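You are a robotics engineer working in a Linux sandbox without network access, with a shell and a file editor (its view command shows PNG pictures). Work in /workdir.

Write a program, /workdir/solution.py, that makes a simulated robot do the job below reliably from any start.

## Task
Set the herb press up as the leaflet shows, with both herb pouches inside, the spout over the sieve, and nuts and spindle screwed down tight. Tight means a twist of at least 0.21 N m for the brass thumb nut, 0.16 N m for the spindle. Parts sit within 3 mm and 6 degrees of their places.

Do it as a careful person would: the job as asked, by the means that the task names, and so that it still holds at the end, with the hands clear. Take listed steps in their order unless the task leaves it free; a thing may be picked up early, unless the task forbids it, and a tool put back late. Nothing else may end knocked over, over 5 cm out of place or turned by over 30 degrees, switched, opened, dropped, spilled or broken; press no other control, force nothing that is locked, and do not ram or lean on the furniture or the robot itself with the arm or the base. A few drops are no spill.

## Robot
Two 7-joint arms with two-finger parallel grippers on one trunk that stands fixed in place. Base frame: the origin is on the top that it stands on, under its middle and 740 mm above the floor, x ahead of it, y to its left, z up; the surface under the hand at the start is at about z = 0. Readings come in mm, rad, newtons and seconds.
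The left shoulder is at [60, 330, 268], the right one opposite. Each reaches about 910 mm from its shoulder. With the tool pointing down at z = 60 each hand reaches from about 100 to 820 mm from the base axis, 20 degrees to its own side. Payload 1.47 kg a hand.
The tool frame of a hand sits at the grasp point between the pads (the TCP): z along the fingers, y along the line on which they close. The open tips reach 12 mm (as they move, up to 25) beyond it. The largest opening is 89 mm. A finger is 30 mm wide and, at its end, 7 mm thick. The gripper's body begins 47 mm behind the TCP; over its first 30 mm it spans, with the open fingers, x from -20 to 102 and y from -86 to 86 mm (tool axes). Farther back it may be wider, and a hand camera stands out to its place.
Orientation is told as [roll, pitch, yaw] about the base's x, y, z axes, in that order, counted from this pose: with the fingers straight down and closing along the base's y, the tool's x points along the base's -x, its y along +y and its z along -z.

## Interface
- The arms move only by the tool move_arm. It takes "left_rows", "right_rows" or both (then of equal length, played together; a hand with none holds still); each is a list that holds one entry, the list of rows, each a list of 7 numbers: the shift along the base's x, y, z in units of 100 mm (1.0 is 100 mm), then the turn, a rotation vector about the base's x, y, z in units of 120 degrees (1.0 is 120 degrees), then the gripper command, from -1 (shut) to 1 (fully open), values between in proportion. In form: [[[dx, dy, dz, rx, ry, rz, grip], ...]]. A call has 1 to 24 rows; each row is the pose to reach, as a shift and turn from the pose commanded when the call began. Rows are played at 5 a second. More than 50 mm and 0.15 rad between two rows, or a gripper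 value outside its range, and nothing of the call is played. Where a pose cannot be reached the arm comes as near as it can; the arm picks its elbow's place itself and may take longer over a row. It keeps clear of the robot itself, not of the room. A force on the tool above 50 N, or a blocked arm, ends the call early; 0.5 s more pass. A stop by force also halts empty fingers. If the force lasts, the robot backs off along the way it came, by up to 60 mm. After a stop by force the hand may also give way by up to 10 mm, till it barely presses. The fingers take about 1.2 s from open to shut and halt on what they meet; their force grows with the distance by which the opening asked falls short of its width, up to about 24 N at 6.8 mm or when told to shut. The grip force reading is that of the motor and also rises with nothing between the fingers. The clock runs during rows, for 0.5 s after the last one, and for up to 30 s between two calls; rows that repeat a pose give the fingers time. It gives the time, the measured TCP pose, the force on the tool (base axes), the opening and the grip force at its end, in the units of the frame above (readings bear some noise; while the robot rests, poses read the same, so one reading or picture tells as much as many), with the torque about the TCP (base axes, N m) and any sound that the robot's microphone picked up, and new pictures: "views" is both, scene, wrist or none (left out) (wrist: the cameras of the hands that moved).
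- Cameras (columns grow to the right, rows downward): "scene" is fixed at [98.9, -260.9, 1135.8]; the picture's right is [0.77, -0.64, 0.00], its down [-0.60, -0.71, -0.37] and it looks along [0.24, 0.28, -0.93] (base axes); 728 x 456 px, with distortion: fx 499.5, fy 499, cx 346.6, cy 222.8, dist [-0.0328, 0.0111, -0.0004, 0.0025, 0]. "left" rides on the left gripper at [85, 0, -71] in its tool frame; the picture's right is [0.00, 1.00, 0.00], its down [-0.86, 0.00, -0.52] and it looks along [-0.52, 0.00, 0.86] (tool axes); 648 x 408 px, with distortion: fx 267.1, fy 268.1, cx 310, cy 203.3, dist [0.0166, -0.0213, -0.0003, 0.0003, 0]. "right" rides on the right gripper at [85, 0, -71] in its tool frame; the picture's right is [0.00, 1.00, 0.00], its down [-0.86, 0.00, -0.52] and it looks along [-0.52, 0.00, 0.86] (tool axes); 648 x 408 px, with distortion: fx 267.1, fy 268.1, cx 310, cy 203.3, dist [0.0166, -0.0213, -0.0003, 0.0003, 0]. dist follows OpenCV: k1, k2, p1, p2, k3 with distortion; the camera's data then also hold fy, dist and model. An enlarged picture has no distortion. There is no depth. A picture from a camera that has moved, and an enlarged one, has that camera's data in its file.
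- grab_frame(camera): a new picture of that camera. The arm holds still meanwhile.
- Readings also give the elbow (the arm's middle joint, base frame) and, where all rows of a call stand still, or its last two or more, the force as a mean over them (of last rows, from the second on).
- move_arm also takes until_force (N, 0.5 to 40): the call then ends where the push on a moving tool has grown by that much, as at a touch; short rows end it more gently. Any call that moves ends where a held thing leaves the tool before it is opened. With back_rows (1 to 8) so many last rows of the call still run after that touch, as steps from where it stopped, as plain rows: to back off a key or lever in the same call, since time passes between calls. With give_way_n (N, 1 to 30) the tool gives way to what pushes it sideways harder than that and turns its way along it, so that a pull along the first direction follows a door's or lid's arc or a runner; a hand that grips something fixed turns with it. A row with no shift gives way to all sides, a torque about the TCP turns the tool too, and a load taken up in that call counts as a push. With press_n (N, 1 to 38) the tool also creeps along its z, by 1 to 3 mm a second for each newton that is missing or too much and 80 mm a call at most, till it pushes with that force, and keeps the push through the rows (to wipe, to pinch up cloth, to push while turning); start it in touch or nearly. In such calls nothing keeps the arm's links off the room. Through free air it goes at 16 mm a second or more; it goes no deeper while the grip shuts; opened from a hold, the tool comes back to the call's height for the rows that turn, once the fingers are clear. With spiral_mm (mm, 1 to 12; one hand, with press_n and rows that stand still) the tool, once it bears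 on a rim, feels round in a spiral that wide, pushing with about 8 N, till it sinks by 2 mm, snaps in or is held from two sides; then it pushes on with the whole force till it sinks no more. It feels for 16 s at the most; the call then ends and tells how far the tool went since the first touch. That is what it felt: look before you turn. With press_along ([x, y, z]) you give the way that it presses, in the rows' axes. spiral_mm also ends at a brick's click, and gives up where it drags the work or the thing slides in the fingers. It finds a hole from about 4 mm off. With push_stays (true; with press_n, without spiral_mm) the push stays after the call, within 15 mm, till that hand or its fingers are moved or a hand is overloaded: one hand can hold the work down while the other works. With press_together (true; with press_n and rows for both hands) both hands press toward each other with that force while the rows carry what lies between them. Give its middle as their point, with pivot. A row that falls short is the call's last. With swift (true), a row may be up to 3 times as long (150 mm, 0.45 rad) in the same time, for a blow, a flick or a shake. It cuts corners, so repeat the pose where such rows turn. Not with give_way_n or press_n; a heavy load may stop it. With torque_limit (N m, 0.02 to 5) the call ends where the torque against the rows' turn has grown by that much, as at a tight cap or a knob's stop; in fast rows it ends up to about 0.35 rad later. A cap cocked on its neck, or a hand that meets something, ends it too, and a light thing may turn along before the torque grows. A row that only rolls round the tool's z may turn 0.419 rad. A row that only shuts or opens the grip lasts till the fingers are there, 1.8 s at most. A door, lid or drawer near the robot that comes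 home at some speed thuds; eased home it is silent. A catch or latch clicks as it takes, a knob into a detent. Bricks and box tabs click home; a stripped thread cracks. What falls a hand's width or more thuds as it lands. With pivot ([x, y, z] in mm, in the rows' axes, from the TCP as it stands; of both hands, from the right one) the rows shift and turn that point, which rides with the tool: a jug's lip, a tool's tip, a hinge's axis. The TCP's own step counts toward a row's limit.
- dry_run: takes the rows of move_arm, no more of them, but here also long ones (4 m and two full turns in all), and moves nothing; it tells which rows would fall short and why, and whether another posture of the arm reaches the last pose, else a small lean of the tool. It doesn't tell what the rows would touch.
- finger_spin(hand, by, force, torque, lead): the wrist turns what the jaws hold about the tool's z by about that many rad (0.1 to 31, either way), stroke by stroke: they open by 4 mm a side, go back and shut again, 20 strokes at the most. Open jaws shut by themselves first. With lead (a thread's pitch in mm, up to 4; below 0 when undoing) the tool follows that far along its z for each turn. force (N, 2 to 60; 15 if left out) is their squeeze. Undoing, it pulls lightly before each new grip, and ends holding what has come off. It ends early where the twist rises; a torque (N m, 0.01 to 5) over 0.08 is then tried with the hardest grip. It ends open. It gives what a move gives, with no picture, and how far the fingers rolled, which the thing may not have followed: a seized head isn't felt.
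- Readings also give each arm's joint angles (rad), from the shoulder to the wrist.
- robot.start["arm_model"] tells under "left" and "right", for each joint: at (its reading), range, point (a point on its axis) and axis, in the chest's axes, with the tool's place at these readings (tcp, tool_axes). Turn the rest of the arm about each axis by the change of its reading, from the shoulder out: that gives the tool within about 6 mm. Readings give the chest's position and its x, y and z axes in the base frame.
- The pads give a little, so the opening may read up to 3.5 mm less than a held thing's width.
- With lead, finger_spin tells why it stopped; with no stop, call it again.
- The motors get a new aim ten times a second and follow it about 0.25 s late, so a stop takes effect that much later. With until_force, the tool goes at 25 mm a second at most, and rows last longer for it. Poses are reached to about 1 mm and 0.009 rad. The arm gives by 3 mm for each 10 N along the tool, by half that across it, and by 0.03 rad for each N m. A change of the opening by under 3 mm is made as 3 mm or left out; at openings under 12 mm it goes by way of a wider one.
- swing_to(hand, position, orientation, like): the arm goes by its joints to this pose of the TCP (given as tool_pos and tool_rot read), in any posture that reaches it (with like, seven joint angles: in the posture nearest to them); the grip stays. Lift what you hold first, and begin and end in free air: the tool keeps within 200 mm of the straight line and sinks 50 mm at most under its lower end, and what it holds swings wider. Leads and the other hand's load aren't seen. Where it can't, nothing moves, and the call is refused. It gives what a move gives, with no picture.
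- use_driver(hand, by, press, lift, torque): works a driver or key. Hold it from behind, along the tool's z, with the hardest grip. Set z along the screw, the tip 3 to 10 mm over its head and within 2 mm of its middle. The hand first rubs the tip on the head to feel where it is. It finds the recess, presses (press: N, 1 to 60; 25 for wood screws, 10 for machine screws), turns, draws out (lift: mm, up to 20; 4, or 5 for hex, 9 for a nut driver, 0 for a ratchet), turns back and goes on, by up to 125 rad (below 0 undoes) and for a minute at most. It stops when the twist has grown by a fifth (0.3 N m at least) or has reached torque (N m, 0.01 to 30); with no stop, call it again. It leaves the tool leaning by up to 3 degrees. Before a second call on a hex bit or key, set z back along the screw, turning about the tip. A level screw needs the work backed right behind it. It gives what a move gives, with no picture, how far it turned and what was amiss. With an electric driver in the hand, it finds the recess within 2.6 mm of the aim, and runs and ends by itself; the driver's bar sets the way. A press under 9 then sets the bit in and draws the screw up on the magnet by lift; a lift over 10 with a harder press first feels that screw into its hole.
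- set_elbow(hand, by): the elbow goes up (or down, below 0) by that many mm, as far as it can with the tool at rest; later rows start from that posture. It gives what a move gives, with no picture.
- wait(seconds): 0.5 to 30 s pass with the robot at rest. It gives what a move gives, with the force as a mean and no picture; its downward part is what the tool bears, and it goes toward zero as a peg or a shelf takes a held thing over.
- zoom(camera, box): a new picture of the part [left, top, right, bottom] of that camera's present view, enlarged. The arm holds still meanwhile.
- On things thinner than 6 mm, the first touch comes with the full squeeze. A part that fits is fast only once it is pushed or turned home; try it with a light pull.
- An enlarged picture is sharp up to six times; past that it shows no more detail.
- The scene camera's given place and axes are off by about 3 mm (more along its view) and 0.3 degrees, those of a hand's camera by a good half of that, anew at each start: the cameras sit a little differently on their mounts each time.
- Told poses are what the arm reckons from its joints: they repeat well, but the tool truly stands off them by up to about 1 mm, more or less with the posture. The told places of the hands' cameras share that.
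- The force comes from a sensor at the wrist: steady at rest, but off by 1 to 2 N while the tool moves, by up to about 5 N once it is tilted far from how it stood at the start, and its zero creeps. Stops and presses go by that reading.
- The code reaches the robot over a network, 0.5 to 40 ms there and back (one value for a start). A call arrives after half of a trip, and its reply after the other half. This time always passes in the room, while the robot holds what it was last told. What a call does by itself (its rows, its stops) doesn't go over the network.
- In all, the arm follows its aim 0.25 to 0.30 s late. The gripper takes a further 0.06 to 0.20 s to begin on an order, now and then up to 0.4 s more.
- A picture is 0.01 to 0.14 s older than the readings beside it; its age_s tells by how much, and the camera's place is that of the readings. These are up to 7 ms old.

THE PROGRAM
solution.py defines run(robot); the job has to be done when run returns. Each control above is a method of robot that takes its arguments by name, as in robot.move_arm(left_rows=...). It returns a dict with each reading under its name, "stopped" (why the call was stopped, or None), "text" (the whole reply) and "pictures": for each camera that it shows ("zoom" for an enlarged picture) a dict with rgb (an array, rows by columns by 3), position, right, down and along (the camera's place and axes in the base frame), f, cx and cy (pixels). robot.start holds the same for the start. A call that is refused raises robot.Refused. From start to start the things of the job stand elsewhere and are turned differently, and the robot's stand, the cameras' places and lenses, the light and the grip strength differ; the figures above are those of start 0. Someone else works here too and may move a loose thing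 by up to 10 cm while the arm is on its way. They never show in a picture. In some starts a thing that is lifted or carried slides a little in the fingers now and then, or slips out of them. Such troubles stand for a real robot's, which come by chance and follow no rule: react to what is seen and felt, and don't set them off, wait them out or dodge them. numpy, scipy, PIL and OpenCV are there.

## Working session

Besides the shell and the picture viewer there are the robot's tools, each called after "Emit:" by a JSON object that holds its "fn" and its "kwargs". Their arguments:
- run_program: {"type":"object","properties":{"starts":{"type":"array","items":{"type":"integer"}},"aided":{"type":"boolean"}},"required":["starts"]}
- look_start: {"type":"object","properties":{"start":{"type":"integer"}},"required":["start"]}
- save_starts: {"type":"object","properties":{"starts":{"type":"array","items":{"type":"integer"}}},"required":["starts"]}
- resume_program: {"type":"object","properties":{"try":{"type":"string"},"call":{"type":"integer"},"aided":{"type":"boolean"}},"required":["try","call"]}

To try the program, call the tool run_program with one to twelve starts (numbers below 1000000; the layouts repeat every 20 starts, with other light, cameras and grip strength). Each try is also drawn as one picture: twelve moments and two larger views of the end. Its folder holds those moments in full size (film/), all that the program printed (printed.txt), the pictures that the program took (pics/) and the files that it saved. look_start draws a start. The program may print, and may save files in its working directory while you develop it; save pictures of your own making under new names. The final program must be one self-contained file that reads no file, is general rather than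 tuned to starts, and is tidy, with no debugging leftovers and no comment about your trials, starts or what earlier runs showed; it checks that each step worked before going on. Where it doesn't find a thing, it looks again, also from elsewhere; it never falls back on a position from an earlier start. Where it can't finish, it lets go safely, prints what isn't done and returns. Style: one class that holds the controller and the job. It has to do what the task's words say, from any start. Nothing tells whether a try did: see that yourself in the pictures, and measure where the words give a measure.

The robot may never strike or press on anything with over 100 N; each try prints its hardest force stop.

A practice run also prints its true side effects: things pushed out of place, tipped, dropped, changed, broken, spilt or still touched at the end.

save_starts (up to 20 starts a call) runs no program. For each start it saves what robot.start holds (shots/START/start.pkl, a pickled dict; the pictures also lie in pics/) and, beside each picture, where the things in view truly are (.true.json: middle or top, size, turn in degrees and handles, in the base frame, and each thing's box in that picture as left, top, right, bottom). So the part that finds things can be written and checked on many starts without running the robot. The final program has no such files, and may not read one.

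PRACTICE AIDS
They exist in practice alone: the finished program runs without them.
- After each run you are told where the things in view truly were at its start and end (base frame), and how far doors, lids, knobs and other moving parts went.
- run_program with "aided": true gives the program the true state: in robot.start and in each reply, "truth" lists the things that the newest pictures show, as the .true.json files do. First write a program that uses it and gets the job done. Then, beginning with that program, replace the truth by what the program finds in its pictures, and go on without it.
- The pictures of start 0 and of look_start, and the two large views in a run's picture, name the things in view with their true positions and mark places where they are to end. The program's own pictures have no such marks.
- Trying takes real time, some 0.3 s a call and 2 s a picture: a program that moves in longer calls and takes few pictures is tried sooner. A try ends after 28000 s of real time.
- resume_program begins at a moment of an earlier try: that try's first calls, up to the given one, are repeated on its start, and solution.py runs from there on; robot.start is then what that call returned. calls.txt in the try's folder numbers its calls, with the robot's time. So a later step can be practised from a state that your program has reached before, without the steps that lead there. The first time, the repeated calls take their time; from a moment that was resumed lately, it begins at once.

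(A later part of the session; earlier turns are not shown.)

```bash
cd /workdir; cat src/50_job.py; cat dev/tail_common.py dev/t_job.py
```

```text
    # ------------------------------------------------------------------ planning

    def options(self, hand, routes, points, opening, ignore):
        """The hand's options for routes at whose start its camera should see the points."""
        options = self.rate(hand, routes, opening, ignore=ignore, alone=True)
        screens = [solid for solid in self.screens(*ignore) if distance_to(solid, points[0]) < 110]
        for option in options:
            option.cost += 8 * hidden(screens, points, apply(option.route[0], self.lens[hand].seat[:3, 3]), 0).mean()
        return options

    def ways_to_take(self, hand, name, grasps, spare):
        """The hand's options for gripping a part, with the fingers opened so much wider than it."""
        place, shape = self.places[name], SHAPES[kind_of(name)]
        ways = [(grasp, twist) for grasp in grasps for twist in twists_of(kind_of(name), place)
                if from_above(place @ twist @ grasp.tool, grasp.width)]
        if not ways:
            return []
        heights = apply(place, shape.bounds)[:, 2]
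        rise = max(80 - heights.min(), heights.max() + 55 - (place @ grasps[0].tool)[2, 3])
        routes = [[shifted(place @ twist @ grasp.tool, share * rise * UP) for share in (1, 0.5, 0)] for grasp, twist in ways]
        below = self.in_press if heights.min() > 10 else []
        options = self.options(hand, routes, apply(place, shape.patch[0, ::3]), grasps[0].width + spare,
                               (name, "bench", "block", *below) if heights.min() > 2 else (name, "bench"))
        for option in options:
            (option.grasp, option.twist), option.rise, option.spare = ways[option.index], rise, spare
        return options

    def ways_to_put(self, hand, name, grasps, step):
        """The hand's options for bringing a part that it holds by one of the grasps to one of the step's seats."""
        base = self.places.get(step.base, np.eye(4))
        ways = [(grasp, seat) for grasp in grasps for seat in step.seats if from_above(seat @ grasp.tool, grasp.width)]
        if not ways:
            return []
        wait = (step.drop + step.depth + HOVER) * UP
        routes = [[shifted(base @ seat @ grasp.tool, lift) for lift in (wait + [step.aside, 0, 0], wait, step.drop * UP)]
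                  for grasp, seat in ways]
        mouth = apply(base @ step.seat, ring(20, step.drop + step.depth + 1)[0, ::4])
        options = self.options(hand, routes, mouth, grasps[0].width + 10, (name, "bench", *self.in_press))
        for option in options:
            (option.grasp, option.seat), option.step = ways[option.index], step
            option.cost += 3 * abs(option.joints[0, 6] * self.chains[hand].sense + 2.5) if step.thread else 0     # a wrist wound back
        return options

    def plans(self, name, families, step, spare=16):
        """Pairs of a way to take the part and a way to put it down, the best first. A family's grasps share a width."""
        pairs = []
        for hand, grasps in itertools.product(HANDS, families):
            takes = self.ways_to_take(hand, name, grasps, spare)
            puts = self.ways_to_put(hand, name, grasps, step) if takes else []
            pairs += [(take, put) for take in takes for put in puts if take.grasp is put.grasp]
        return sorted(pairs, key=lambda pair: pair[0].cost + pair[1].cost + pair[0].grasp.cost
                      + 0.1 * np.abs(pair[0].joints[0] - pair[1].joints[0]).sum())

    def plans_ahead(self, name):
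        """Plans that bring a part to its seat, or the lying spindle into the block's hole."""
        place = self.places[name]
        if name == "spindle" and lean(place) > 0.3:
            return self.plans(name, [KNOB_GRASPS], INTO_HOLE, 18)
        return self.plans(name, [upright_grasps(kind_of(name))], STEPS[name])

    def free_step(self, name, rest):
        """A step that lays a part in that rest on free spots of the bench, before or beside the press."""
        shape, frame, screens = SHAPES[kind_of(name)], self.places["frame"][:3, 3], self.screens(name)
        rolls = twists_of(kind_of(name), rest) if abs(rest[2, 2]) < 0.98 else [np.eye(4)]
        spots, seats = grid((140, 300, 0), 20) + [370, frame[1] / 2, 0], []
        room = np.min([distance_to(solid, spots + 15 * UP) for solid in screens], axis=0)
        worth = np.minimum(room, 110) - 0.12 * np.linalg.norm(spots - frame, axis=1) + self.rng.uniform(0, 10, len(spots))
        for _ in range(4):
            spot = spots[worth.argmax()]
            worth[np.linalg.norm(spots - spot, axis=1) < 90] = -np.inf
            seats += [at(*spot) @ twist @ rest @ roll for twist in twists(8) for roll in rolls]
        step = make_step(seats[0], seats[0][2, 3] + 55, 6, None, base=None)
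        step.seats = [seat for seat in seats
                      if min(distance_to(solid, apply(seat, shape.bounds)).min() for solid in screens) > 18]
        return step

    def leads_on(self, name, seat):
        """Whether the part could well be brought ahead from that seat."""
        place = self.places[name]
        self.note(name, seat)
        plans = self.plans_ahead(name)
        self.note(name, place)
        return any(min(take.gap, 3 * put.gap) > 12 for take, put in plans)

    def plan_relocation(self, name):
        """A plan that moves a part to a spot from where it can be brought ahead, or at least turns it that way."""
        kind, place = kind_of(name), self.places[name]
        for rest in landings(kind):
            if lean(rest) > lean(place) + 0.25:
                break
            step, usual = self.free_step(name, rest), rest is SHAPES[kind].rests[0]
            families = (grasps_between(kind, place, rest) if lean(place) > 0.2
                        else [upright_grasps(kind, (0, 0.15, -0.15, 0.3, -0.3, 0.5, -0.5, 0.7, -0.7))])
            for spare in (16, 8):
                plans = self.plans(name, families, step, spare)
                for _ in range(8):
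                    if plans and (not usual or self.leads_on(name, plans[0][1].seat)):
                        return plans[0]
                    plans = [plan for plan in plans if plan[1].seat is not plans[0][1].seat]
        return None

    # ------------------------------------------------------------------ taking and placing

    def resight(self, name, way):
        """Check that the part is still where it was. Gives the tool's pose for gripping it."""
        place = self.sight_part(self.look(way.hand, apply(self.places[name], SHAPES[kind_of(name)].bounds), 20), name)
        if place is None:
            self.forget(name)
            raise RuntimeError("it is no longer where it was")
        self.note(name, place)
        way.twist = min(twists_of(kind_of(name), place), key=lambda twist: np.linalg.norm(
            turn_between(way.route[0][:3, :3], (place @ twist @ way.grasp.tool)[:3, :3])))
        return place @ way.twist @ way.grasp.tool

    def take(self, name, way):
        """From over a part: look at it from close by, grip it and lift it."""
        hand, width = way.hand, way.grasp.width
        self.set_opening(hand, width + way.spare)
        grip = self.resight(name, way)
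        self.glide(hand, shifted(grip, way.rise * UP))
        require(self.glide(hand, grip, until_force=5), "the fingers met something on the way down")
        closer = self.resight(name, way)
        if np.linalg.norm(closer[:3, 3] - grip[:3, 3]) > 1.5:
            require(self.glide(hand, closer, until_force=4), "the fingers met something beside it")
        self.set_opening(hand, width - 4 if kind_of(name) == "pouch" else 0)
        self.trace("   grip", self.opening(hand), self.reading[hand + "_finger_force"], self.force(hand), self.tool(hand)[:3, 3] - grip[:3, 3])
        place = np.linalg.inv(self.tool(hand)) @ self.places[name] @ way.twist
        place[1, 3] = np.linalg.inv(way.grasp.tool)[1, 3]
        self.forget(name)
        self.held = Rec(name=name, hand=hand, width=width, place=place)
        self.load[hand] = placed(place, SHAPES[kind_of(name)].solids)
        require(self.holding(), "the fingers did not close on it")
        require(self.nudge(hand, way.rise * UP) and self.holding(), "it slipped while it was lifted")
        self.trace("   lifted", self.opening(hand), self.reading[hand + "_finger_force"], self.force(hand))

    def holding(self):
        """Whether the fingers stand as they do on the part that they took."""
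        held = self.held
        under, over = (7, 4) if held.name == "spindle" else (3.5, 3)
        return -under < self.opening(held.hand) - held.width < over

    def line_up(self, way):
        """Sight the held part and its seat together. Gives the tool's pose for where the part is let go."""
        hand, step, shape = way.hand, way.step, SHAPES[kind_of(self.held.name)]
        base = self.places.get(step.base, np.eye(4))
        shot = self.look(hand, np.vstack([apply(self.tool(hand) @ self.held.place, shape.bounds),
                                          apply(base @ way.seat, ring(45, step.drop + step.depth)[0])]), 8)
        place = self.sight_load(shot)
        screens = placed(place, shape.solids)
        if step.base:
            base = self.sight_base(shot, step.base, screens)
        target = shifted(self.places.get(step.base, base) @ way.seat, (step.drop + base[2, 3]) * UP)
        if step.support in self.in_press:
            target[:2, 3] = self.places[step.support][:2, 3]
        if len(step.seats) > 2:
            target[:3, :3] = turn(np.cross(place[:3, 2], target[:3, 2])) @ place[:3, :3]
        return target @ np.linalg.inv(self.held.place)

    def lower(self, way, spread):
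        """Try the held part on its seat and on spots so far round it. True if it got in."""
        hand, step = way.hand, way.step
        goal = self.line_up(way)
        self.glide(hand, shifted(goal, (step.depth + HOVER) * UP))
        beyond = 0 if step.drop and not step.thread else 3
        for peck in PECKS:
            aim = shifted(goal, spread * peck)
            if not self.glide(hand, shifted(aim, (step.depth + 4) * UP), until_force=4):
                return False
            self.glide(hand, shifted(aim, -beyond * UP), step=1.2, until_force=3)
            self.trace("   down", self.tool(hand)[:3, 3] - goal[:3, 3], self.force(hand), self.opening(hand))
            require(self.holding(), "it slipped over its seat")
            if self.tool(hand)[2, 3] < goal[2, 3] + step.slack:
                return True
            self.nudge(hand, 4 * UP)
        return False

    def start_thread(self, hand):
        """Press the held part on its thread and turn it as far as the wrist goes. True if it then withstands a pull."""
        room = WRIST_ROLL - self.wrist(hand)
        for _ in range(2):
            pivot = (self.tool(hand) @ self.held.place - self.tool(hand))[:3, 3]
            self.nudge(hand, (0, 0, 0), -room / 2 * UP, press_n=4, press_along=[0, 0, -1], pivot=pivot.tolist(),
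                       torque_limit=0.15)
            self.trace("   turned", (self.tool(hand) @ self.held.place)[:3, 3], self.joints(hand)[6], self.force(hand), self.reading[hand + "_moment"])
        caught = not self.nudge(hand, 5 * UP, step=1, until_force=3)
        self.trace("   pulled", caught, (self.tool(hand) @ self.held.place)[:3, 3], self.force(hand))
        return caught

    def let_go(self, rise):
        hand = self.held.hand
        self.set_opening(hand, self.opening(hand) + HOLDS[kind_of(self.held.name)].release)
        self.held = self.load[hand] = None
        self.nudge(hand, rise * UP)
        self.trace("   let go", self.opening(hand), self.force(hand))

    def put(self, way):
        """Carry the held part to its seat, set it in and draw the hand back."""
        hand, name, step = way.hand, self.held.name, way.step
        for attempt in range(3):
            self.travel(hand, way.joints[0])
            require(self.holding(), "it slipped on the way")
            if self.lower(way, 1 + 0.6 * attempt) and (not step.thread or self.start_thread(hand)):
                place = self.tool(hand) @ self.held.place
                self.let_go(min(step.depth, 15) + 45)
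                return self.note(name, place if step.thread else shifted(place, -step.drop * UP))
            self.nudge(hand, (way.route[0] - self.tool(hand))[2, 3] * UP, until_force=8)
        raise RuntimeError("it does not go into its seat")

    def recover(self):
        """After a trouble: put down what is still held, and raise the hands."""
        if self.held:
            hand, name = self.held.hand, self.held.name
            self.call("wait", seconds=1.0)
            self.last_seen[name] = self.tool(hand)[:3, 3]
            if not self.holding():
                self.let_go(0)
        for hand in HANDS:
            if self.tool(hand)[2, 3] < 110:
                self.nudge(hand, (110 - self.tool(hand)[2, 3]) * UP, until_force=8)
        if self.held:
            hand, name = self.held.hand, self.held.name
            grasp = Rec(tool=np.linalg.inv(self.held.place), width=self.held.width)
            upright = name == "spindle" and abs(grasp.tool[2, 2]) > 0.9
            steps = [INTO_HOLE] if upright else (self.free_step(name, rest) for rest in landings(kind_of(name)))
            ways = next(filter(None, (self.ways_to_put(hand, name, [grasp], step) for step in steps)), None)
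            require(ways, "there is no spot to put it down")
            way = min(ways, key=lambda way: way.cost)
            self.make_way(hand, way.joints)
            self.put(way)

    # ------------------------------------------------------------------ the job

    def check_seated(self, hand, name):
        """Make sure that a part sits in its seat; if it sits askew there, it stays noted where it is."""
        if STEPS[name].thread:
            if self.sight_screwed(hand, name) is not None:
                return
        else:
            for attempt in range(3):
                hand = self.hover_seat(name) if attempt else hand
                if self.sight_seated(hand, name, [0], 2.8, (1.5, 1.5, 0.4, 0.02, 0.02, 0.05)):
                    off = self.off_seat(name)
                    if np.hypot(*off[:2, 3]) < 2.8 and lean(off) < 0.07 and (name != "pan" or abs(heading(off)) < 0.06):
                        return
        if not self.sight_seated(hand, name, np.arange(0, 15, 1.5), 7, (3, 3, 2, 0.08, 0.08, 0.1)):
            self.forget(name)
        raise RuntimeError("it does not sit right")

    def install(self, name):
        """Put a part in its place, by way of the block's hole or a better spot if need be."""
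        self.recover()
        for _ in range(6):
            if name not in self.places:
                self.look_for(name)
            plans = self.plans_ahead(name)
            plan = plans[0] if plans and plans[0][0].gap > 8 else self.plan_relocation(name) or next(iter(plans), None)
            require(plan, "no arm can take it")
            take, put = plan
            self.trace("take", name, take.hand, round(take.gap), round(put.gap), put.step.base, take.joints[0], put.joints[0])
            self.go(take.hand, np.vstack([take.joints, put.joints]))
            self.take(name, take)
            self.put(put)
            if put.step is STEPS[name]:
                self.check_seated(put.hand, name)
                return self.in_press.append(name)
            if lean(put.seat) > 0.2:
                self.forget(name)       # it may roll or settle
        raise RuntimeError("no arm can bring it to its seat")

    def reach_thread(self, name):
        """Bring open fingers round a part on its thread. Gives the hand, and how high the part stands over its seat."""
        hold, grasp = HOLDS[kind_of(name)], upright_grasps(kind_of(name))[0].tool
        routes = [[shifted(self.places[name] @ twist @ grasp, lift * UP) for lift in (50, 0)] for twist in hold.twists]
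        ways = [way for hand in HANDS for way in self.rate(hand, routes, hold.width + 14, ignore=self.in_press, alone=True)]
        require(ways, "no arm reaches it")
        way = min(ways, key=lambda way: way.cost)
        hand, rolled = way.hand, np.tile(way.joints[0], (5, 1))
        rolled[1:, 6] = (-3, -1, 1, 3)
        self.go(hand, rolled)
        self.set_opening(hand, hold.width + hold.release)
        height = self.sight_screwed(hand, name)
        require(height is not None, "it does not show on its thread")
        self.go(hand, rolled)
        grips = [at(*self.places[name][:3, 3], heading(self.places[name])) @ twist @ grasp for twist in hold.twists]
        grip = min(grips, key=lambda grip: np.linalg.norm(turn_between(self.tool(hand)[:3, :3], grip[:3, :3])))
        self.glide(hand, shifted(grip, 25 * UP))
        require(self.glide(hand, grip, until_force=5), "the fingers met something on the way down")
        return hand, height

    def tighten(self, name):
        """Screw a part whose thread has caught down: in long strokes while it runs freely, then to its twist."""
        hold, thread = HOLDS[kind_of(name)], STEPS[name].thread
        hand, height = self.reach_thread(name)
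        free = (height - thread.bears) / thread.pitch * 2 * np.pi
        while free > 1:
            self.roll(hand, -np.floor((self.wrist(hand) + WRIST_ROLL) / (np.pi / 3)) * np.pi / 3)
            self.set_opening(hand, 0)
            stroke = min(free, WRIST_ROLL - self.wrist(hand))
            self.trace("   shut", self.opening(hand), self.force(hand), self.reading[hand + "_moment"])
            free = free - stroke if self.roll(hand, stroke, thread.pitch, torque_limit=0.15) else 0
            self.trace("   stroke", round(stroke, 2), round(free, 1), self.tool(hand)[:3, 3], self.wrist(hand), self.force(hand), self.reading[hand + "_moment"])
            self.set_opening(hand, hold.width + hold.release)
        for _ in range(3):
            stopped = self.call("finger_spin", hand=hand, by=16, force=20, torque=thread.torque, lead=thread.pitch)["stopped"]
            self.trace("   spun", self.tool(hand)[:3, 3], self.reading[hand + "_tool_rot"], self.opening(hand), self.reading["text"].split("\n")[-3:])
            if stopped:
                break
        self.aim[hand] = self.tool(hand)
        self.probe(hand, name)
        self.set_opening(hand, hold.width + hold.release)
        self.nudge(hand, 50 * UP)
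        height = self.sight_screwed(hand, name)
        require(stopped and "twist" in stopped, "it did not come tight")
        require(height is not None and height < thread.bears + 1.5, "it binds before it is down")

    def persist(self, action, subject, tries=3):
        """Do something, and do it again while it goes wrong."""
        for left in reversed(range(tries)):
            try:
                return action(subject)
            except RuntimeError as trouble:
                print(f"{subject}: {trouble}")
                self.trace("ERROR", subject, trouble)
                if not left:
                    raise

    def withdraw(self):
        """Bring both hands well clear of the press."""
        for hand in HANDS:
            if np.linalg.norm((self.tool(hand) - self.places["frame"])[:2, 3]) < 200:
                self.overview(hand, self.places["frame"][1, 3] + (300 if hand == "left" else -240), near=True)

    def run(self):
        undone = list(STEPS)
        try:
            self.survey()
            for name, step in STEPS.items():
                self.trace("STEP", name)
                self.persist(self.install, name, tries=6)
                if step.thread:
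                    self.persist(self.tighten, name)
                undone.remove(name)
        except RuntimeError as trouble:
            print(f"Not done: {', '.join(undone)} ({trouble})")
        try:
            self.recover()
        except RuntimeError as trouble:
            print(f"A part could not be put down: {trouble}")
        if "frame" in self.places:
            self.withdraw()
        if not undone:
            print("The herb press is set up and screwed down tight.")


def run(robot):
    HerbPress(robot).run()


# ---- dev only
import time, pickle, json, traceback
np.set_printoptions(precision=2, suppress=True, linewidth=200)
T0=time.time()
def dump(name,obj): pickle.dump(obj,open(name+'.pkl','wb'))
KEPT=[]; LOG=[]
def _trace(self,*a):
    a=list(a)
    if a and isinstance(a[-1],dict): a[-1]=str(a[-1].get('stopped'))[:160]
    LOG.append(f"{self.reading['t']:.0f} "+' '.join(str(x) for x in a))
    open('log.txt','a').write(LOG[-1]+'\n')
def _keep(self,tag,shot,what):
    if tag=='snap':
        shot.index=len(KEPT)
        KEPT.append(dict(pic=what,tool=shot.tool,w=self.opening(shot.hand),hand=shot.hand,mount=self.mount[shot.hand].copy(),items=[],t=self.reading['t'],places=dict(self.places),held=self.held and dict(vars(self.held),place=self.held.place.copy())))
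        _trace(self,'  [shot',shot.index,']')
    else:
        KEPT[shot.index]['items']+=what; KEPT[shot.index]['mount']=np.linalg.inv(shot.told)@shot.camera
HerbPress.trace=_trace; HerbPress.keep=_keep
def save_state(self,tag):
    import os
    if not os.path.exists('state_'+tag+'.pkl'): dump('state_'+tag,dict({k:v for k,v in vars(self).items() if k!='robot'},reading={k:v for k,v in self.reading.items() if k!='pictures'}))
def resumed(robot):
    import glob
    for f in sorted(glob.glob('/workdir/runs/*/state_*.pkl'),reverse=True):
        S=pickle.load(open(f,'rb'))
        if 'reading' in S and abs(S['reading']['t']-robot.start['t'])<0.3 and np.allclose(S['reading']['left_tool_pos']+S['reading']['right_tool_pos'],robot.start['left_tool_pos']+robot.start['right_tool_pos'],atol=0.6):
            self=HerbPress.__new__(HerbPress); vars(self).update(S); self.robot=robot; self.reading=robot.start
            for n,P in list(self.places.items()): self.note(n,P)
            print('resumed',f); return self
    raise SystemExit('no state')
def truly(self,*words):
    r=self.call('grab_frame',camera='scene')
    return [(t['name'],t['centre'],t.get('tilt'),t.get('yaw')) for t in r.get('truth',[]) if any(w in t['name'] for w in words)]
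def probe(self,hand,name):
    """turn in small steps and read the twist"""
    self.set_opening(hand,0); self.call('wait',seconds=0.5); out=[(self.opening(hand),self.reading[hand+'_moment'][2])]; z0=self.reading[hand+'_moment'][2]
    for k in range(8):
        self.play(hand,[((0,0,0),(0,0,-0.012))]*3); out.append(round(self.reading[hand+'_moment'][2],3))
        if abs(self.reading[hand+'_moment'][2])>0.32: break
    self.trace('   probe',out,self.force(hand))
HerbPress.probe=probe
_install=HerbPress.install
def install(self,name):
    save_state(self,name); return _install(self,name)
HerbPress.install=install
_tighten=HerbPress.tighten
def tighten(self,name):
    save_state(self,'tighten '+name); return _tighten(self,name)
HerbPress.tighten=tighten
def run(robot):
    self=HerbPress(robot)
    try: self.run()
    except Exception as e: print(traceback.format_exc()[-500:])
    dump('kept',KEPT); print('real',round(time.time()-T0))
```

```bash
cd /workdir; for s in 0 16 3 19; do echo "== $s"; grep -E "STEP|seated|down|load |ERROR|take " runs/017_start$s/log.txt | sed -n 1,200p | awk '/STEP pouch 1/{p=0} /STEP plunger/{p=1} /STEP pan/{p=1} /STEP crossbar/{p=0} p' | cut -c1-130 | head -44; done
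```

```text
== 0
210 STEP pan
210 take pan right 43 6 frame [1.03 0.49 0.   1.71 0.   0.94 2.53] [ 0.62  0.12  0.    2.2   0.    0.82 -0.96]
227 ERROR pan the right arm finds no clear way
234    load [ 0.31  1.35 -0.2 ] [-0.06 -0.04 -0.4 ] 0.6
243    down [ 0.1   0.51 -0.61] [ 0.6  0.1 -0.6] 5.8
245 take pan right 32 6 frame [0.95 0.39 0.   1.87 0.   0.88 1.73] [ 0.62  0.12  0.    2.2   0.    0.82 -0.96]
256 ERROR pan the right arm finds no clear way
263    load [-0.21  1.33 -0.31] [-0.01  0.08  0.18] 0.61
272    down [ 0.33 -0.01 -0.58] [ 0.3  0.3 -1.2] 5.8
275 take pan right 54 6 frame [ 1.09  0.22  0.    2.11 -0.    0.81  1.09] [ 0.62  0.12  0.    2.2   0.    0.82 -0.96]
286 ERROR pan it slipped while it was lifted
292 take pan right 52 6 frame [ 0.68  0.23  0.45  2.13 -0.14  0.81  1.42] [ 0.62  0.12  0.    2.2   0.    0.82 -0.96]
315    load [ 0.59  1.28 -0.1 ] [-0.16  0.02  0.1 ] 0.69
321    down [ 0.48  0.42 -0.11] [ 0.1  0.2 -0.4] 5.8
324    seated pan [-0.75 -0.3  -0.35] [ 0.01  0.04 -0.1 ] 0.73
324 STEP disc
324 take disc left 52 12 frame [0.03 0.19 0.   2.18 0.   0.77 1.78] [0.86 0.27 0.   2.01 0.   0.86 1.91]
350    load [ 1.03 -0.85  0.44] [-0.    0.06 -0.  ] 0.83
355    down [-0.18  0.34 -0.15] [-0.2 -0.5 -0.2] 48.2
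358    seated disc [ 0.98 -1.48  0.14] [-0.29  0.06  0.  ] 0.84
358 STEP sleeve
358 take sleeve left 52 19 frame [0.38 0.47 0.   1.67 0.   1.   1.77] [0.86 0.22 0.   1.97 0.   0.96 1.91]
380    load [ 1.59 -0.97  0.23] [ 0.02  0.12 -0.  ] 0.83
386    load [ 0.07 -0.    5.37] [-0.02  0.07  0.  ] 0.85
390    down [ 0.35 -0.04  8.52] [-0.2 -0.3  0.4] 56.9
394    down [1.65 0.36 8.42] [-0.4 -0.2  0.6] 56.9
398    down [-1.15 -0.34  8.72] [ 0.2 -0.2  0.3] 56.9
402    down [ 0.05 -1.34  8.32] [-0.2  0.   0.2] 56.9
405    down [-0.75  1.06  8.32] [-0.4 -0.4  0.6] 56.9
409    down [-0.95 -1.24  8.52] [ 0.  -0.4  0.4] 56.9
414    down [ 0.95  1.66 -0.48] [ 0.  -0.4  0.3] 56.9
417    seated sleeve [ 1.65 -1.38 -0.2 ] [-0.04 -0.04 -0.  ] 0.83
502 STEP plunger
502 take plunger left 22 48 None [1.48 0.05 0.   2.42 0.86 0.37 1.77] [ 0.9   0.04 -0.45  2.48  0.86  0.23  2.01]
538    load [ 1.17 -0.78 -0.21] [-0.03 -0.02  0.02] 0.72
546    down [ 0.68 -0.61 -0.74] [-0.4 -0.1  0.1] 22.0
549 take plunger left 64 36 frame [ 0.42  0.21  0.    2.1  -0.    0.83  2.08] [0.86 0.18 0.   1.91 0.   1.06 1.9 ]
569    load [ 1.26 -0.94  0.18] [ 0.11 -0.18  0.  ] 0.76
577    down [ 0.15  0.14 -0.32] [-0.2 -0.1  1. ] 21.6
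579    seated plunger [ 1.71 -2.77 -0.01] [ 0.08 -0.13  0.  ] 0.74
581    seated plunger [ 1.78 -2.79 -0.01] [ 0.19 -0.3  -0.  ] 0.78
583    seated plunger [ 1.73 -2.76 -0.02] [ 0.14 -0.12 -0.  ] 0.82
583    seated plunger [ 1.52 -2.86 -0.7 ] [ 0.33 -0.09 -0.  ] 0.85
583 ERROR plunger it does not sit right
== 16
157 STEP pan
157 take pan left 55 6 frame [-0.01 -0.38  0.    2.77 -0.    0.75  0.11] [ 0.8   0.36  0.    1.88 -0.    0.91  2.37]
191    load [0.34 1.55 0.17] [ 0.03 -0.3  -0.35] 0.69
196    down [0.34 0.24 1.85] [ 0.3 -0.4 -1.3] 5.8
201    down [0.74 0.04 0.25] [ 0.1 -0.2 -1.7] 5.8
203    seated pan [-1.06  0.67  0.08] [ 0.19 -0.05 -0.33] 0.69
203 STEP disc
203 take disc left 26 12 frame [ 1.21  0.18  0.    2.19 -0.    0.77  0.86] [ 0.86  0.27  0.    2.01 -0.    0.86  1.91]
226    load [-0.15 -0.24  0.2 ] [ 0.25 -0.55 -0.  ] 0.79
230    down [-0.11  0.28 -0.12] [ 0.1  0.  -0.5] 48.0
233    seated disc [ 0.96 -1.84  0.08] [-0.37  0.35  0.  ] 0.83
233 STEP sleeve
233 take sleeve left 74 19 frame [ 0.15  0.21  0.    2.05 -0.    0.88  1.89] [ 0.86  0.22  0.    1.97 -0.    0.96  1.91]
258    load [ 0.95 -0.33 -0.12] [0.13 0.   0.  ] 0.8
263    down [0.06 0.07 8.76] [ 0.2 -0.3  0.1] 57.3
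266    down [ 1.06 -0.13  8.86] [-0.1  0.1 -0.1] 57.3
270    down [-1.04 -0.23  8.76] [-0.2 -0.2  0.5] 57.3
273    down [ 0.56 -0.53  8.76] [ 0.1 -0.2  0.1] 57.3
278    down [-0.24  0.57  4.66] [ 0.2 -0.4  0.1] 57.3
281    down [-0.84 -0.43  8.66] [ 0.4 -0.2  0.5] 57.3
285    down [0.46 0.37 4.86] [0.2 0.  0.4] 57.3
289    load [ 0.01 -0.02 -0.04] [ 0.02 -0.04 -0.  ] 0.81
293    down [-0.42  0.17  9.18] [ 0.  -0.1  0.5] 57.3
297    down [1.68 0.17 9.28] [ 0.  -0.5  0.5] 57.3
300    down [-1.12 -0.03  9.08] [ 0.3 -0.3  0.1] 57.3
304    down [ 0.28 -1.63  9.28] [ 0.1 -0.3  0.1] 57.3
308    down [-0.92  1.57  5.28] [-0.1 -0.1  0.2] 57.3
311    down [-0.32 -1.93  8.98] [ 0.3 -0.2  0.1] 57.3
316    down [0.18 1.37 0.38] [-0.5  0.4  0.2] 57.3
319    seated sleeve [ 1.08 -1.66  0.03] [-0.14  0.17  0.  ] 0.78
376 STEP plunger
376 take plunger left 15 36 frame [ 1.22  0.53  0.    1.63 -0.    0.99  2.62] [ 0.86  0.17  0.    1.91 -0.    1.06  1.91]
399    load [ 0.86 -0.32  0.14] [ 0.2  -0.01 -0.  ] 0.65
406    down [ 0.34 -0.26  0.67] [ 0.2 -0.7  0.8] 22.1
409    seated plunger [ 1.7  -2.54 -0.01] [0.15 0.23 0.  ] 0.75
410    seated plunger [ 1.72 -2.57  0.03] [0.14 0.09 0.  ] 0.8
412    seated plunger [ 1.74 -2.66  0.06] [0.45 0.   0.  ] 0.76
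412    seated plunger [ 2.58 -2.18  3.29] [-0.15 -0.9  -0.  ] 0.73
412 ERROR plunger it does not sit right
412 take plunger left 38 35 frame [ 0.87  0.16  0.    1.89 -0.01  1.08  2.26] [ 0.86  0.17  0.    1.91 -0.    1.06  2.25]
419 ERROR plunger it is no longer where it was
481 ERROR plunger no arm reaches over it
481 ERROR plunger no arm can take it
481 ERROR plunger no arm can take it
== 3
144 STEP pan
144 take pan left 53 54 None [-0.45 -0.9  -0.9   2.84 -0.79  1.25 -0.22] [ 0.39 -0.61 -0.9   2.72 -0.54  1.06  0.33]
182    load [-0.07 -0.79 -0.13] [-0.44 -0.26  0.56] 0.57
190    down [-0.54  0.52 -1.26] [ 0.4 -0.1  0. ] 6.5
193 take pan left 24 6 frame [ 0.54 -1.09 -0.9   2.95 -0.83  1.21  2.72] [ 1.13 -0.17 -0.9   2.47 -0.19  0.79 -1.19]
224    load [ 0.07 -2.06  0.16] [ 0.13  0.04 -0.57] 0.61
229    down [ 0.5  -0.46 -0.34] [-0.2 -0.2  0. ] 5.5
232    seated pan [-0.35  1.03 -0.03] [0.03 0.07 0.64] 0.7
232 STEP disc
232 take disc left 52 12 frame [-0.78 -0.01  0.    2.43  0.    0.71 -1.83] [ 0.26 -0.25  0.    2.62  0.    0.77 -1.83]
246 ERROR disc it is no longer where it was
252 take disc left 52 12 frame [-0.62 -0.07  0.    2.5   0.    0.71 -0.97] [ 0.26 -0.25  0.    2.62  0.    0.77 -0.78]
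275    load [-1.69 -0.32  0.27] [-0.07  0.05 -0.  ] 0.85
280    down [ 0.43 -0.24  4.45] [ 0.3 -0.1 -0.1] 48.5
284    down [1.53 0.26 4.35] [ 0.2 -0.2  0.1] 48.5
288    down [-1.27  0.06 -0.35] [ 0.3 -0.1 -0.2] 48.5
290    seated disc [ 0.1  -1.85  0.19] [0.29 0.17 0.  ] 0.85
290 STEP sleeve
290 take sleeve left 41 19 frame [-0.19 -0.14  0.    2.47  0.    0.81  0.16] [ 0.26 -0.32  0.    2.57 -0.    0.89 -0.78]
313    load [-1.35 -0.23 -0.04] [ 0.   -0.08  0.  ] 0.76
318    down [ 0.13 -0.06  8.58] [ 0.1 -0.3 -0.5] 57.5
322    down [1.53 0.24 4.98] [ 0.  -0.2  0.2] 57.5
326    down [-1.17 -0.06  8.68] [ 0.1  0.  -1. ] 57.5
330    down [ 0.63 -1.36  8.58] [ 0.2 -0.2  0.1] 57.5
335    down [-0.77  1.14  0.18] [0.3 0.  0.1] 57.5
338    seated sleeve [ 0.31 -1.53 -0.07] [-0.02 -0.11  0.  ] 0.81
390 STEP plunger
390 take plunger left 46 32 None [-0.17 -0.53  0.    2.82 -0.08  1.35 -0.13] [-0.22  0.01  0.    2.33 -0.11  1.3  -0.16]
409    load [-2.02 -0.19  0.61] [-0.16 -0.25  0.09] 0.76
417    down [-0.27  0.33  0.15] [0.  0.2 0.4] 22.0
420 take plunger left 51 35 frame [-0.3  -0.41  0.    2.77 -0.    0.79  1.79] [ 0.26 -0.38  0.    2.5  -0.    1.02  1.66]
440    load [-0.58 -0.35 -0.02] [ 0.14 -0.18  0.  ] 0.74
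447    down [-0.12 -0.12  0.01] [0.4 0.5 0.4] 22.0
450    seated plunger [ 1.55 -0.44 -0.04] [ 0.27 -0.11 -0.  ] 0.82
== 19
129 STEP pan
129 take pan right 16 6 frame [ 1.05  0.21  0.    2.12 -0.    0.8  -0.6 ] [ 0.59 -0.09  0.    2.46 -0.    0.78 -0.98]
152    load [-0.37  1.88 -0.11] [-0.11 -0.12 -0.26] 0.65
157    down [ 0.45  0.04 -0.54] [0.4 0.5 0.1] 5.2
160    seated pan [-0.44 -0.46 -0.56] [-0.18 -0.    0.32] 0.74
160 STEP disc
160 take disc right 52 12 frame [ 1.07  0.77  0.    1.27  0.    1.1  -0.67] [ 0.65 -0.21  0.    2.58 -0.    0.77 -0.39]
186    load [-1.1  -0.03 -0.1 ] [-0.19 -0.27  0.  ] 0.79
191    down [-0.06 -0.35  0.02] [ 0.4  0.2 -0.2] 48.5
193    seated disc [0.55 0.67 0.02] [-0.09  0.01  0.  ] 0.86
193 STEP sleeve
193 take sleeve right 49 19 frame [ 0.87  0.32  0.    1.89 -0.    0.93 -0.52] [ 0.65 -0.28  0.    2.53 -0.    0.89 -0.39]
215    load [-0.53  0.05  0.24] [-0.14 -0.07  0.  ] 0.77
222    down [ 0.17  0.41 -0.47] [0.2 0.3 0.2] 57.4
224    seated sleeve [ 1.17  1.74 -0.18] [ 0.17 -0.04 -0.  ] 0.84
324 STEP plunger
324 take plunger right 29 39 None [ 1.09 -0.99 -0.9   2.85 -0.55  1.63  0.46] [0.97 0.35 0.   1.9  0.43 1.22 0.75]
354    load [-0.97  0.31  0.57] [-0.66  0.34  0.35] 0.71
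362    down [-0.25  0.16 -0.08] [-0.3  0.5  0.4] 21.5
364 take plunger right 58 36 frame [ 1.16  0.15  0.    2.18 -0.    0.81 -0.59] [ 0.66 -0.34  0.    2.46 -0.    1.01 -0.39]
386    load [-0.31 -0.09  0.05] [-0.13  0.07 -0.  ] 0.75
393    down [ 0.39 -0.11 -0.39] [0.  0.2 0.7] 21.8
396    seated plunger [ 1.65  1.53 -0.01] [ 0.29 -0.12 -0.  ] 0.71
```

```bash
cd /workdir; cat dev/sp1.py; echo ------; cat dev/spin_set.py; echo -----; cat dev/multi.py; echo ----; cat dev/ed.py; ls runs/017_start0
```

```text
exec(open('/workdir/dev/refine.py').read().split("if __name__")[0])
D=pickle.load(open('/workdir/dev/spin.pkl','rb'))
D=[d for d in D if not (d['run']=='011_start6' and d['i']>71)]
def model(z0=70.6,z1=87.4,r=23.3,lobes=2.3,crest=6,tip=4.2,side=5.4,lr=5,lc=21):
    LOBES=[cylinder(lr,(72,86),lc*np.cos(k*np.pi/3),lc*np.sin(k*np.pi/3)) for k in range(6)]; SHANK=cylinder(side,(2,70))
    return make_shape([SHANK,cylinder(21.2,(71,87)),*LOBES],
      [ring(r,z1,lobes=lobes),ring(r,z0,lobes=lobes),ring(tip,0),np.hstack([ring(crest,z) for z in range(4,65,4)])],sides=[SHANK,*LOBES],colour=BLACK,patch=ring(11,79),turns=1,
      areas=SHAPES['spindle'].areas,tilts=(90,180),middle=79*UP)
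def screens_of(d):
    allp=dict(d['places']); allp.update(dict(d['items']))
    return [x for m,Q in allp.items() if m!='spindle' for x in placed(Q,SHAPES[kind_of(m)].solids)]
def swing(shot,shape,place,reach,screens=()):
    edges,_=visible_edges(shot,shape,place,screens)
    tries=grid((reach,reach,0),0.016); tries=tries[np.linalg.norm(tries,axis=1)<=reach]
    best=(-9,None)
    for dz in (-1.5,-0.75,0,0.75,1.5):
        R=turn(tries); moved=(edges[0]-shape.middle)@np.swapaxes(R,1,2)+shape.middle+dz*UP
        W=apply(place,edges); first,second=project(shot,W); angle=2*np.arctan2(*(second-first).T[::-1])
        v=sample(shot.field,project(shot,apply(place,moved))); sc=-(v[...,0]*np.cos(angle)+v[...,1]*np.sin(angle)).mean(1)
        k=sc.argmax()
        if sc[k]>best[0]: best=(sc[k],place@pose(R[k],shape.middle+dz*UP-R[k]@shape.middle))
    return best[1]
if __name__=='__main__':
    SHAPES['spindle']=sh=model(); data=[]
    for d in D:
        s=shot_of(d,d['mount']); scr=screens_of(d); P=d['P']
        for it in range(2):
            P=swing(s,sh,P,0.25 if d['kind'] in('lying','hand') and not it else 0.05,scr); P=fit([s],sh,P,(2,2,2,.05,.05,.05),scr)
        sc=judge(s,sh,P,scr)[0]; d['Q']=P
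        print(d['run'],d['i'],d['kind'],'lean %.1f'%np.degrees(lean(P)),'tip moved',(P-d['P'])[:3,3].round(1),'knob',apply(P,sh.middle).round(1),'mid',apply(P,44*UP).round(1),'yaw %.1f'%np.degrees(np.arctan2(P[1,2],P[0,2])),round(sc,2))
        if sc>0.55 and d['kind'] in('lying','hand'): data.append((s,P,scr))
    residuals(data,'spindle'); pickle.dump([d['Q'] for d in D],open('/tmp/q.pkl','wb'))
------
# collect all shots in which the spindle was sighted or looked for
exec(open('/workdir/dev/vz.py').read())
out=[]
for f in sorted(glob.glob('/workdir/runs/*/kept.pkl')):
    run=f.split('/')[-2]
    if run<'010': continue
    K=pickle.load(open(f,'rb'))
    for i,d in enumerate(K):
        it=[P for n,P in d['items'] if n=='spindle']
        if it:
            held=d.get('held'); P=it[0]
            kind='hand' if held and held['name']=='spindle' else 'thread' if P[2,3]>100 else 'lying' if lean(P)>0.5 else 'hole'
            out.append(dict(d,run=run,i=i,kind=kind,P=P)); print(run,i,kind,P[:3,3].round(),round(np.degrees(lean(P))))
    del K
pickle.dump(out,open('/workdir/dev/spin.pkl','wb'))
-----
# usage: multi.py run:i,j run:k ... [raw] [cols=3] [w=600]
exec(open('/workdir/dev/vz.py').read())
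opt=dict(a.split('=') for a in sys.argv[1:] if '=' in a); ims=[]
for a in sys.argv[1:]:
    if ':' not in a: continue
    run,ids=a.split(':'); K=pickle.load(open(f'/workdir/runs/{run}/kept.pkl','rb'))
    for i in map(int,ids.split(',')):
        d=K[i]; s=shot_of(d,d['mount']); items=[] if 'raw' in sys.argv else d['items']
        sol=lambda but:[x for n,P in list(d['places'].items())+list(d['items']) if n!=but and n not in('leaflet',) for x in placed(P,SHAPES[kind_of(n)].solids)]
        im=draw(s,[(SHAPES[kind_of(n)],P,sol(n)) for n,P in items],2); cv2.putText(im,run[-2:]+':'+str(i),(5,40),0,1.4,(0,255,255),3); ims.append(im)
    del K
sheet(ims,int(opt.get('cols',3)),w=int(opt.get('w',600)))
----
def edit(p,*pairs):
    p='/workdir/'+p; s=open(p).read()
    for a,b in pairs:
        if isinstance(a,tuple):
            i=s.index(a[0]); j=s.index(a[1],i) if a[1] else len(s); s=s[:i]+b+s[j:]
        else:
            assert s.count(a)==1,(p,a,s.count(a)); s=s.replace(a,b)
    open(p,'w').write(s)
calls.txt
film
film.png
kept.pkl
log.txt
pics
printed.txt
solution.py
state_beaker.pkl
state_disc.pkl
state_pan.pkl
state_plunger.pkl
state_pouch 1.pkl
state_pouch 2.pkl
state_sieve.pkl
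state_sleeve.pkl
```

```bash
cd /workdir; ls runs/017_start16/pics | head -8; ls runs/017_start16/pics | wc -l; ls runs/017_start16/film | head; sed -n '/STEP pan/,/STEP pouch 1/p' runs/017_start16/log.txt | grep -v "down\|call" | cut -c1-140; cat dev/vz.py dev/refine.py | head -90
```

```text
000_left.json
000_left.png
000_right.json
000_right.png
000_scene.json
000_scene.png
002_zoom.json
002_zoom.png
156
00_0s.png
01_23s.png
02_63s.png
03_88s.png
04_115s.png
05_150s.png
06_177s.png
07_218s.png
08_273s.png
09_339s.png
157 STEP pan
157 take pan left 55 6 frame [-0.01 -0.38  0.    2.77 -0.    0.75  0.11] [ 0.8   0.36  0.    1.88 -0.    0.91  2.37]
167   [shot 25 ]
167    seen [359.95 375.94   0.21] [-1.25 -0.86  0.18] 0.001 0.71
172   [shot 26 ]
172    seen [359.86 375.73   0.09] [-0.09 -0.21 -0.11] 0.002 0.67
173    grip 5.8 27.8 [ 0.5  0.  -0.1] [-0.19  0.26 -0.1 ]
175    lifted 5.8 26.3 [ 0.  -0.4 -2. ]
191   [shot 27 ]
191    load [0.34 1.55 0.17] [ 0.03 -0.3  -0.35] 0.69
191    frame [-0.8  -0.26  0.12] 0.74
203    let go 16.6 [ 0.2 -0.2  0.2]
203   [shot 28 ]
203    frame [-0.19  0.18  0.05] 0.72
203    seated pan [-1.06  0.67  0.08] [ 0.19 -0.05 -0.33] 0.69
203 STEP disc
203 take disc left 26 12 frame [ 1.21  0.18  0.    2.19 -0.    0.77  0.86] [ 0.86  0.27  0.    2.01 -0.    0.86  1.91]
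210   [shot 29 ]
210    seen [ 230.05 -113.19   -0.09] [ 1.03 -0.45 -0.  ] 0.0 0.78
215   [shot 30 ]
215    seen [ 230.34 -113.41   -0.  ] [ 0.3  -0.21  0.09] 0.0 0.86
217    grip 48.0 27.9 [ 0.1 -0.5  0.4] [ 0.25 -0.    0.42]
218    lifted 48.0 27.1 [ 0.4 -0.3  0. ]
226   [shot 31 ]
226    load [-0.15 -0.24  0.2 ] [ 0.25 -0.55 -0.  ] 0.79
226    frame [ 0.   -0.43  0.41] 0.78
233    let go 51.8 [-0.1 -0.2  0. ]
233   [shot 32 ]
233    frame [0.12 0.13 0.25] 0.73
233    seated disc [ 0.96 -1.84  0.08] [-0.37  0.35  0.  ] 0.83
233 STEP sleeve
233 take sleeve left 74 19 frame [ 0.15  0.21  0.    2.05 -0.    0.88  1.89] [ 0.86  0.22  0.    1.97 -0.    0.96  1.91]
241   [shot 33 ]
241    seen [557.71 256.82   0.65] [2.32 1.03 0.65] 0.001 0.82
246   [shot 34 ]
246    seen [557.8  256.86   0.1 ] [ 0.09  0.03 -0.55] 0.002 0.77
248    grip 57.3 27.2 [ 0.4 -0.2 -0.2] [-0.44 -0.19  0.41]
249    lifted 57.3 27.1 [ 0.  -0.7 -0.9]
258   [shot 35 ]
258    load [ 0.95 -0.33 -0.12] [0.13 0.   0.  ] 0.8
258    frame [ 0.45  0.42 -0.04] 0.68
289   [shot 36 ]
289    load [ 0.01 -0.02 -0.04] [ 0.02 -0.04 -0.  ] 0.81
289    frame [-0.59 -0.46 -0.42] 0.69
319    let go 68.5 [ 0.5 -0.3 -0.1]
319   [shot 37 ]
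319    frame [-0.16  0.09 -0.11] 0.73
319    seated sleeve [ 1.08 -1.66  0.03] [-0.14  0.17  0.  ] 0.78
319 STEP pouch 1
import sys,time,pickle,glob
sys.path.insert(0,'/workdir/dev')
for f in sorted(glob.glob('/workdir/src/[01]*.py')): exec(open(f).read())
np.set_printoptions(precision=2,suppress=True,linewidth=170)
from data import *
def shot_of(d,mount=np.eye(4)):
    s=make_shot(d['pic'],mount); s.screens=placed(d['tool'],hand_solids(d.get('w',89))[:-2]); s.rgb=d['pic']['rgb']; return s
def draw(s,items,k=1,crop=None):
    im=cv2.resize(s.rgb[:,:,::-1],None,fx=k,fy=k,interpolation=cv2.INTER_CUBIC); U=[]
    for j,(shape,place,*scr) in enumerate(items):
        e,_=visible_edges(s,shape,place,*scr); u=project(s,apply(place,e[0])); U.append(u)
        for p in u: cv2.circle(im,tuple(np.round(((p+.5)*k-.5)*16).astype(int)),10,[(255,0,255),(255,255,0),(0,255,255),(0,0,255)][j%4],-1,cv2.LINE_AA,4)
    if crop and len(np.vstack(U)):
        U=np.vstack(U)*k; c=(U.max(0)+U.min(0))/2; r=max(np.ptp(U,axis=0)/[1.58,1])*.6
        M=np.array([[1,0,-c[0]+r*1.58],[0,1,-c[1]+r]],float); im=cv2.warpAffine(im,M,(int(r*3.16),int(r*2)))
    return im
def sheet(ims,cols,out='/workdir/dev/a.png',w=640):
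    ims=[cv2.resize(i,(w,int(w*.633)),interpolation=cv2.INTER_AREA) for i in ims]
    while len(ims)%cols: ims.append(ims[0]*0)
    cv2.imwrite(out,np.vstack([np.hstack(ims[i:i+cols]) for i in range(0,len(ims),cols)]))
def rest_of(t):
    k=t['kind']; c=t['c']
    if k=='spindle':
        if t['tilt']<20: return pose(np.eye(3),[c[0],c[1],4])
        return None
    if k=='crossbar': return pose(yawed(t['yaw']+np.pi/2),[c[0],c[1],0])
    if k=='leaflet': return pose(yawed(t['yaw']+np.pi/2),[c[0]-96,c[1],0])
    return pose(yawed(t['yaw']),[c[0],c[1],30 if k=='nut' else 0])
# refine.py kind runs... : least-squares r,z of given rings over all kept sightings
exec(open('/workdir/dev/vz.py').read())
def collect(kind,runs,limit=60):
    out=[]
    for run in runs:
        for f in glob.glob(f'/workdir/runs/{run}/kept.pkl'):
            for d in pickle.load(open(f,'rb')):
                for n,P in d['items']:
                    if kind_of(n)!=kind: continue
                    allp=dict(d['places']); allp.update(dict(d['items']))
                    if d['held'] and d['held']['name'] not in dict(d['items']): allp[d['held']['name']]=d['tool']@d['held']['place']
                    out.append((d,P,[x for m,Q in allp.items() if m!=n for x in placed(Q,SHAPES[kind_of(m)].solids)]))
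    idx=np.random.default_rng(0).permutation(len(out))[:limit]
    return [(shot_of(out[i][0],out[i][0]['mount']),)+out[i][1:] for i in idx]
def peaks(data,kind,x,y,rr,zz,top=5):
    sh=SHAPES[kind]; rs=np.arange(*rr,0.1); zs=np.arange(*zz,0.2); A=np.zeros((len(zs),len(rs))); N=A.copy()
    a=np.linspace(0,6.283,60,endpoint=False); u=np.c_[np.cos(a),np.sin(a),0*a]
    for s,P,scr in data:
        g=s.image
        for i,z in enumerate(zs):
            if i%5==0: ok=in_view(s,apply(P,u*np.mean(rr)+[x,y,z]),scr+placed(P,[so for so in sh.solids if so.frame[2,3]-so.half[2]>z+3]))
            if ok.sum()<4: continue
            v=sample(g,project(s,apply(P,rs[:,None,None]*u[ok]+[x,y,z])))
            A[i]+=np.minimum(np.linalg.norm(np.gradient(v,axis=0),axis=2),0.04).sum(1); N[i]+=ok.sum()
    A/=N.clip(1)
    pk=sorted([(round(A[i,j]*1000,1),round(rs[j],1),round(zs[i],1)) for i,j in zip(*np.nonzero(A==ndimage.maximum_filter(A,(9,7))))],reverse=True)[:top]
    print(kind,(x,y),'power,r,z:',[tuple(map(float,p)) for p in pk])
    return cv2.resize(cv2.applyColorMap((A/A.max()*255).astype(np.uint8)[::-1],cv2.COLORMAP_TURBO),(320,300),interpolation=cv2.INTER_NEAREST)
def refit(data,kind,spread=(2,2,2,.01,.01,.01)):
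    return [(s,fit([s],SHAPES[kind],fit([s],SHAPES[kind],P,spread,scr),spread,scr),scr) for s,P,scr in data]
def residuals(data,kind):
    """per edge group: best radial and vertical offsets"""
    sh=SHAPES[kind]
    for gi,g in enumerate(sh.edges):
        R=[];M=[];tot=0
        one=Rec(**{**vars(sh),'edges':[g],'sides':[]}); c=g[0].mean(0)
        for s,P,scr in data:
            try: e,_=visible_edges(s,one,P,scr)
            except Exception: continue
            if e.shape[1]<3: continue
            W=apply(P,e); n,off,ok=nearest_edges(s,W,2.5); tot+=len(ok)
            rad=np.cross(e[1]-e[0],UP)*10; rad*=np.sign(((e[0]-c)*rad).sum(1))[:,None]
            u=project(s,W[0]); cols=[((project(s,apply(P,e[0]+0.1*d))-u)*n).sum(1)*10 for d in (rad,UP,np.eye(3)[0],np.eye(3)[1])]
            R.append(np.array(cols).T[ok]); M.append(off[ok])
        if not R: continue
        R=np.vstack(R); M=np.concatenate(M); x=np.zeros(4)
        for _ in range(10):
            w=1/(1+(M-R@x)**2); x=np.linalg.solve(R.T@(R*w[:,None])+np.eye(4),R.T@(w*M))
        print(f'{kind} edge {gi} centre {c} r {np.linalg.norm(g[0]-c,axis=1).mean():.1f}: dr,dz,dx,dy',x,'found',round(len(M)/tot,2),'rms',np.sqrt(np.median((M-R@x)**2)).round(2))
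if __name__=='__main__':
    data=refit(collect('frame',['009_*']),'frame')
    print(np.mean([judge(s,SHAPES['frame'],P,scr)[0] for s,P,scr in data])); residuals(data,'frame')
    ims=[peaks(data,'frame',BEAKER_X,0,(21,30),(9,22)),peaks(data,'frame',0,0,(45,54),(54,72),7)]
    cv2.imwrite('dev/a.png',np.hstack(ims))
```

```bash
cd /workdir; ls runs/017_start16/pics | tail -5; cat runs/017_start16/pics/002_zoom.json | head -c 900; echo; cat runs/017_start16/printed.txt | head -20; head -c 1500 shots/0/pics/*scene.true.json; cat dev/t_x.py; cat dev/callno.py
```

```text
368_zoom.png
371_zoom.json
371_zoom.png
372_zoom.json
372_zoom.png
{"position": [275.7, -216.7, 449.5], "right": [0.1521, 0.9884, -0.0023], "down": [0.844, -0.1287, 0.5208], "along": [0.5144, -0.0812, -0.8536], "f": 397.5, "cx": 527.6, "cy": 322.9, "age_s": 0.113}
plunger: it does not sit right
plunger: it is no longer where it was
plunger: no arm reaches over it
plunger: no arm can take it
plunger: no arm can take it
plunger: no arm can take it
Not done: plunger, crossbar, nut 1, nut 2, spindle (no arm can take it)
real 1405
{"time_s": 0.0, "things": [{"name": "white beaker", "centre": [112.0, 159.0, 18.0], "size": [44.0, 44.0, 36.0], "yaw": -20.0, "tilt": 0, "foot_top_z": [0.0, 36.0], "box": [227, 256, 248, 278]}, {"name": "red sieve", "centre": [225.0, 249.0, 11.0], "size": [47.0, 47.0, 21.0], "yaw": 23.0, "tilt": 0, "foot_top_z": [0.0, 21.0], "box": [244, 202, 264, 221]}, {"name": "drip pan", "centre": [423.0, 173.0, 12.0], "size": [92.0, 123.0, 24.0], "yaw": 94.0, "tilt": 0, "foot_top_z": [0.0, 24.0], "box": [314, 171, 355, 209]}, {"name": "drain disc", "centre": [538.0, 318.0, 5.0], "size": [49.0, 49.0, 9.0], "yaw": 109.0, "tilt": 0, "foot_top_z": [0.0, 9.0], "box": [326, 115, 345, 133]}, {"name":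 "perforated sleeve", "centre": [607.0, 117.0, 31.0], "size": [58.0, 58.0, 62.0], "yaw": -89.0, "tilt": 0, "foot_top_z": [0.0, 62.0], "box": [395, 140, 421, 172]}, {"name": "herb pouch", "centre": [401.0, 357.0, 10.0], "size": [47.0, 46.0, 20.0], "yaw": 32.0, "tilt": 0, "foot_top_z": [0.0, 20.0], "box": [276, 133, 294, 152]}, {"name": "herb pouch", "centre": [533.0, 46.0, 10.0], "size": [47.0, 46.0, 20.0], "yaw": -164.0, "tilt": 0, "foot_top_z": [0.0, 20.0], "box": [395, 187, 414, 207]}, {"name": "white plunger", "centre": [89.0, -164.0, 18.0], "size": [50.0, 50.0, 36.0], "yaw": 125.0, "tilt": 0, "foot_top_z": [0.0, 36.0], "box": [304, 374, 328, 398]}, {"name": "green crossbar", "centre": [363.0, -290.0, 8.0], "size": [170.0, 28.0, 16.0], "yaw": 53.0, "tilt": 0, "foot_top_z": [0.0, 16.0]}, {"name": def run(robot):
    self=resumed(robot)
    try:
        for name in ('pouch 2','plunger','crossbar'):
            try: self.install(name)
            except RuntimeError as e:
                print(name,e); self.call('wait',seconds=2); print(truly(self,name)); break
    except Exception as e: print(traceback.format_exc()[-500:])
    dump('kept',KEPT); print('real',round(time.time()-T0))
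import pickle,sys,glob
calls=[l.split() for l in open(f'/workdir/runs/{sys.argv[1]}/calls.txt')]
for f in glob.glob(f'/workdir/runs/{sys.argv[1]}/state_*.pkl'):
    t=pickle.load(open(f,'rb'))['reading']['t']; print(f.split('state_')[1][:-4],t,[(c[0],c[3]) for c in calls if len(c)>3 and c[0].isdigit() and abs(float(c[1])-t)<0.15])
```

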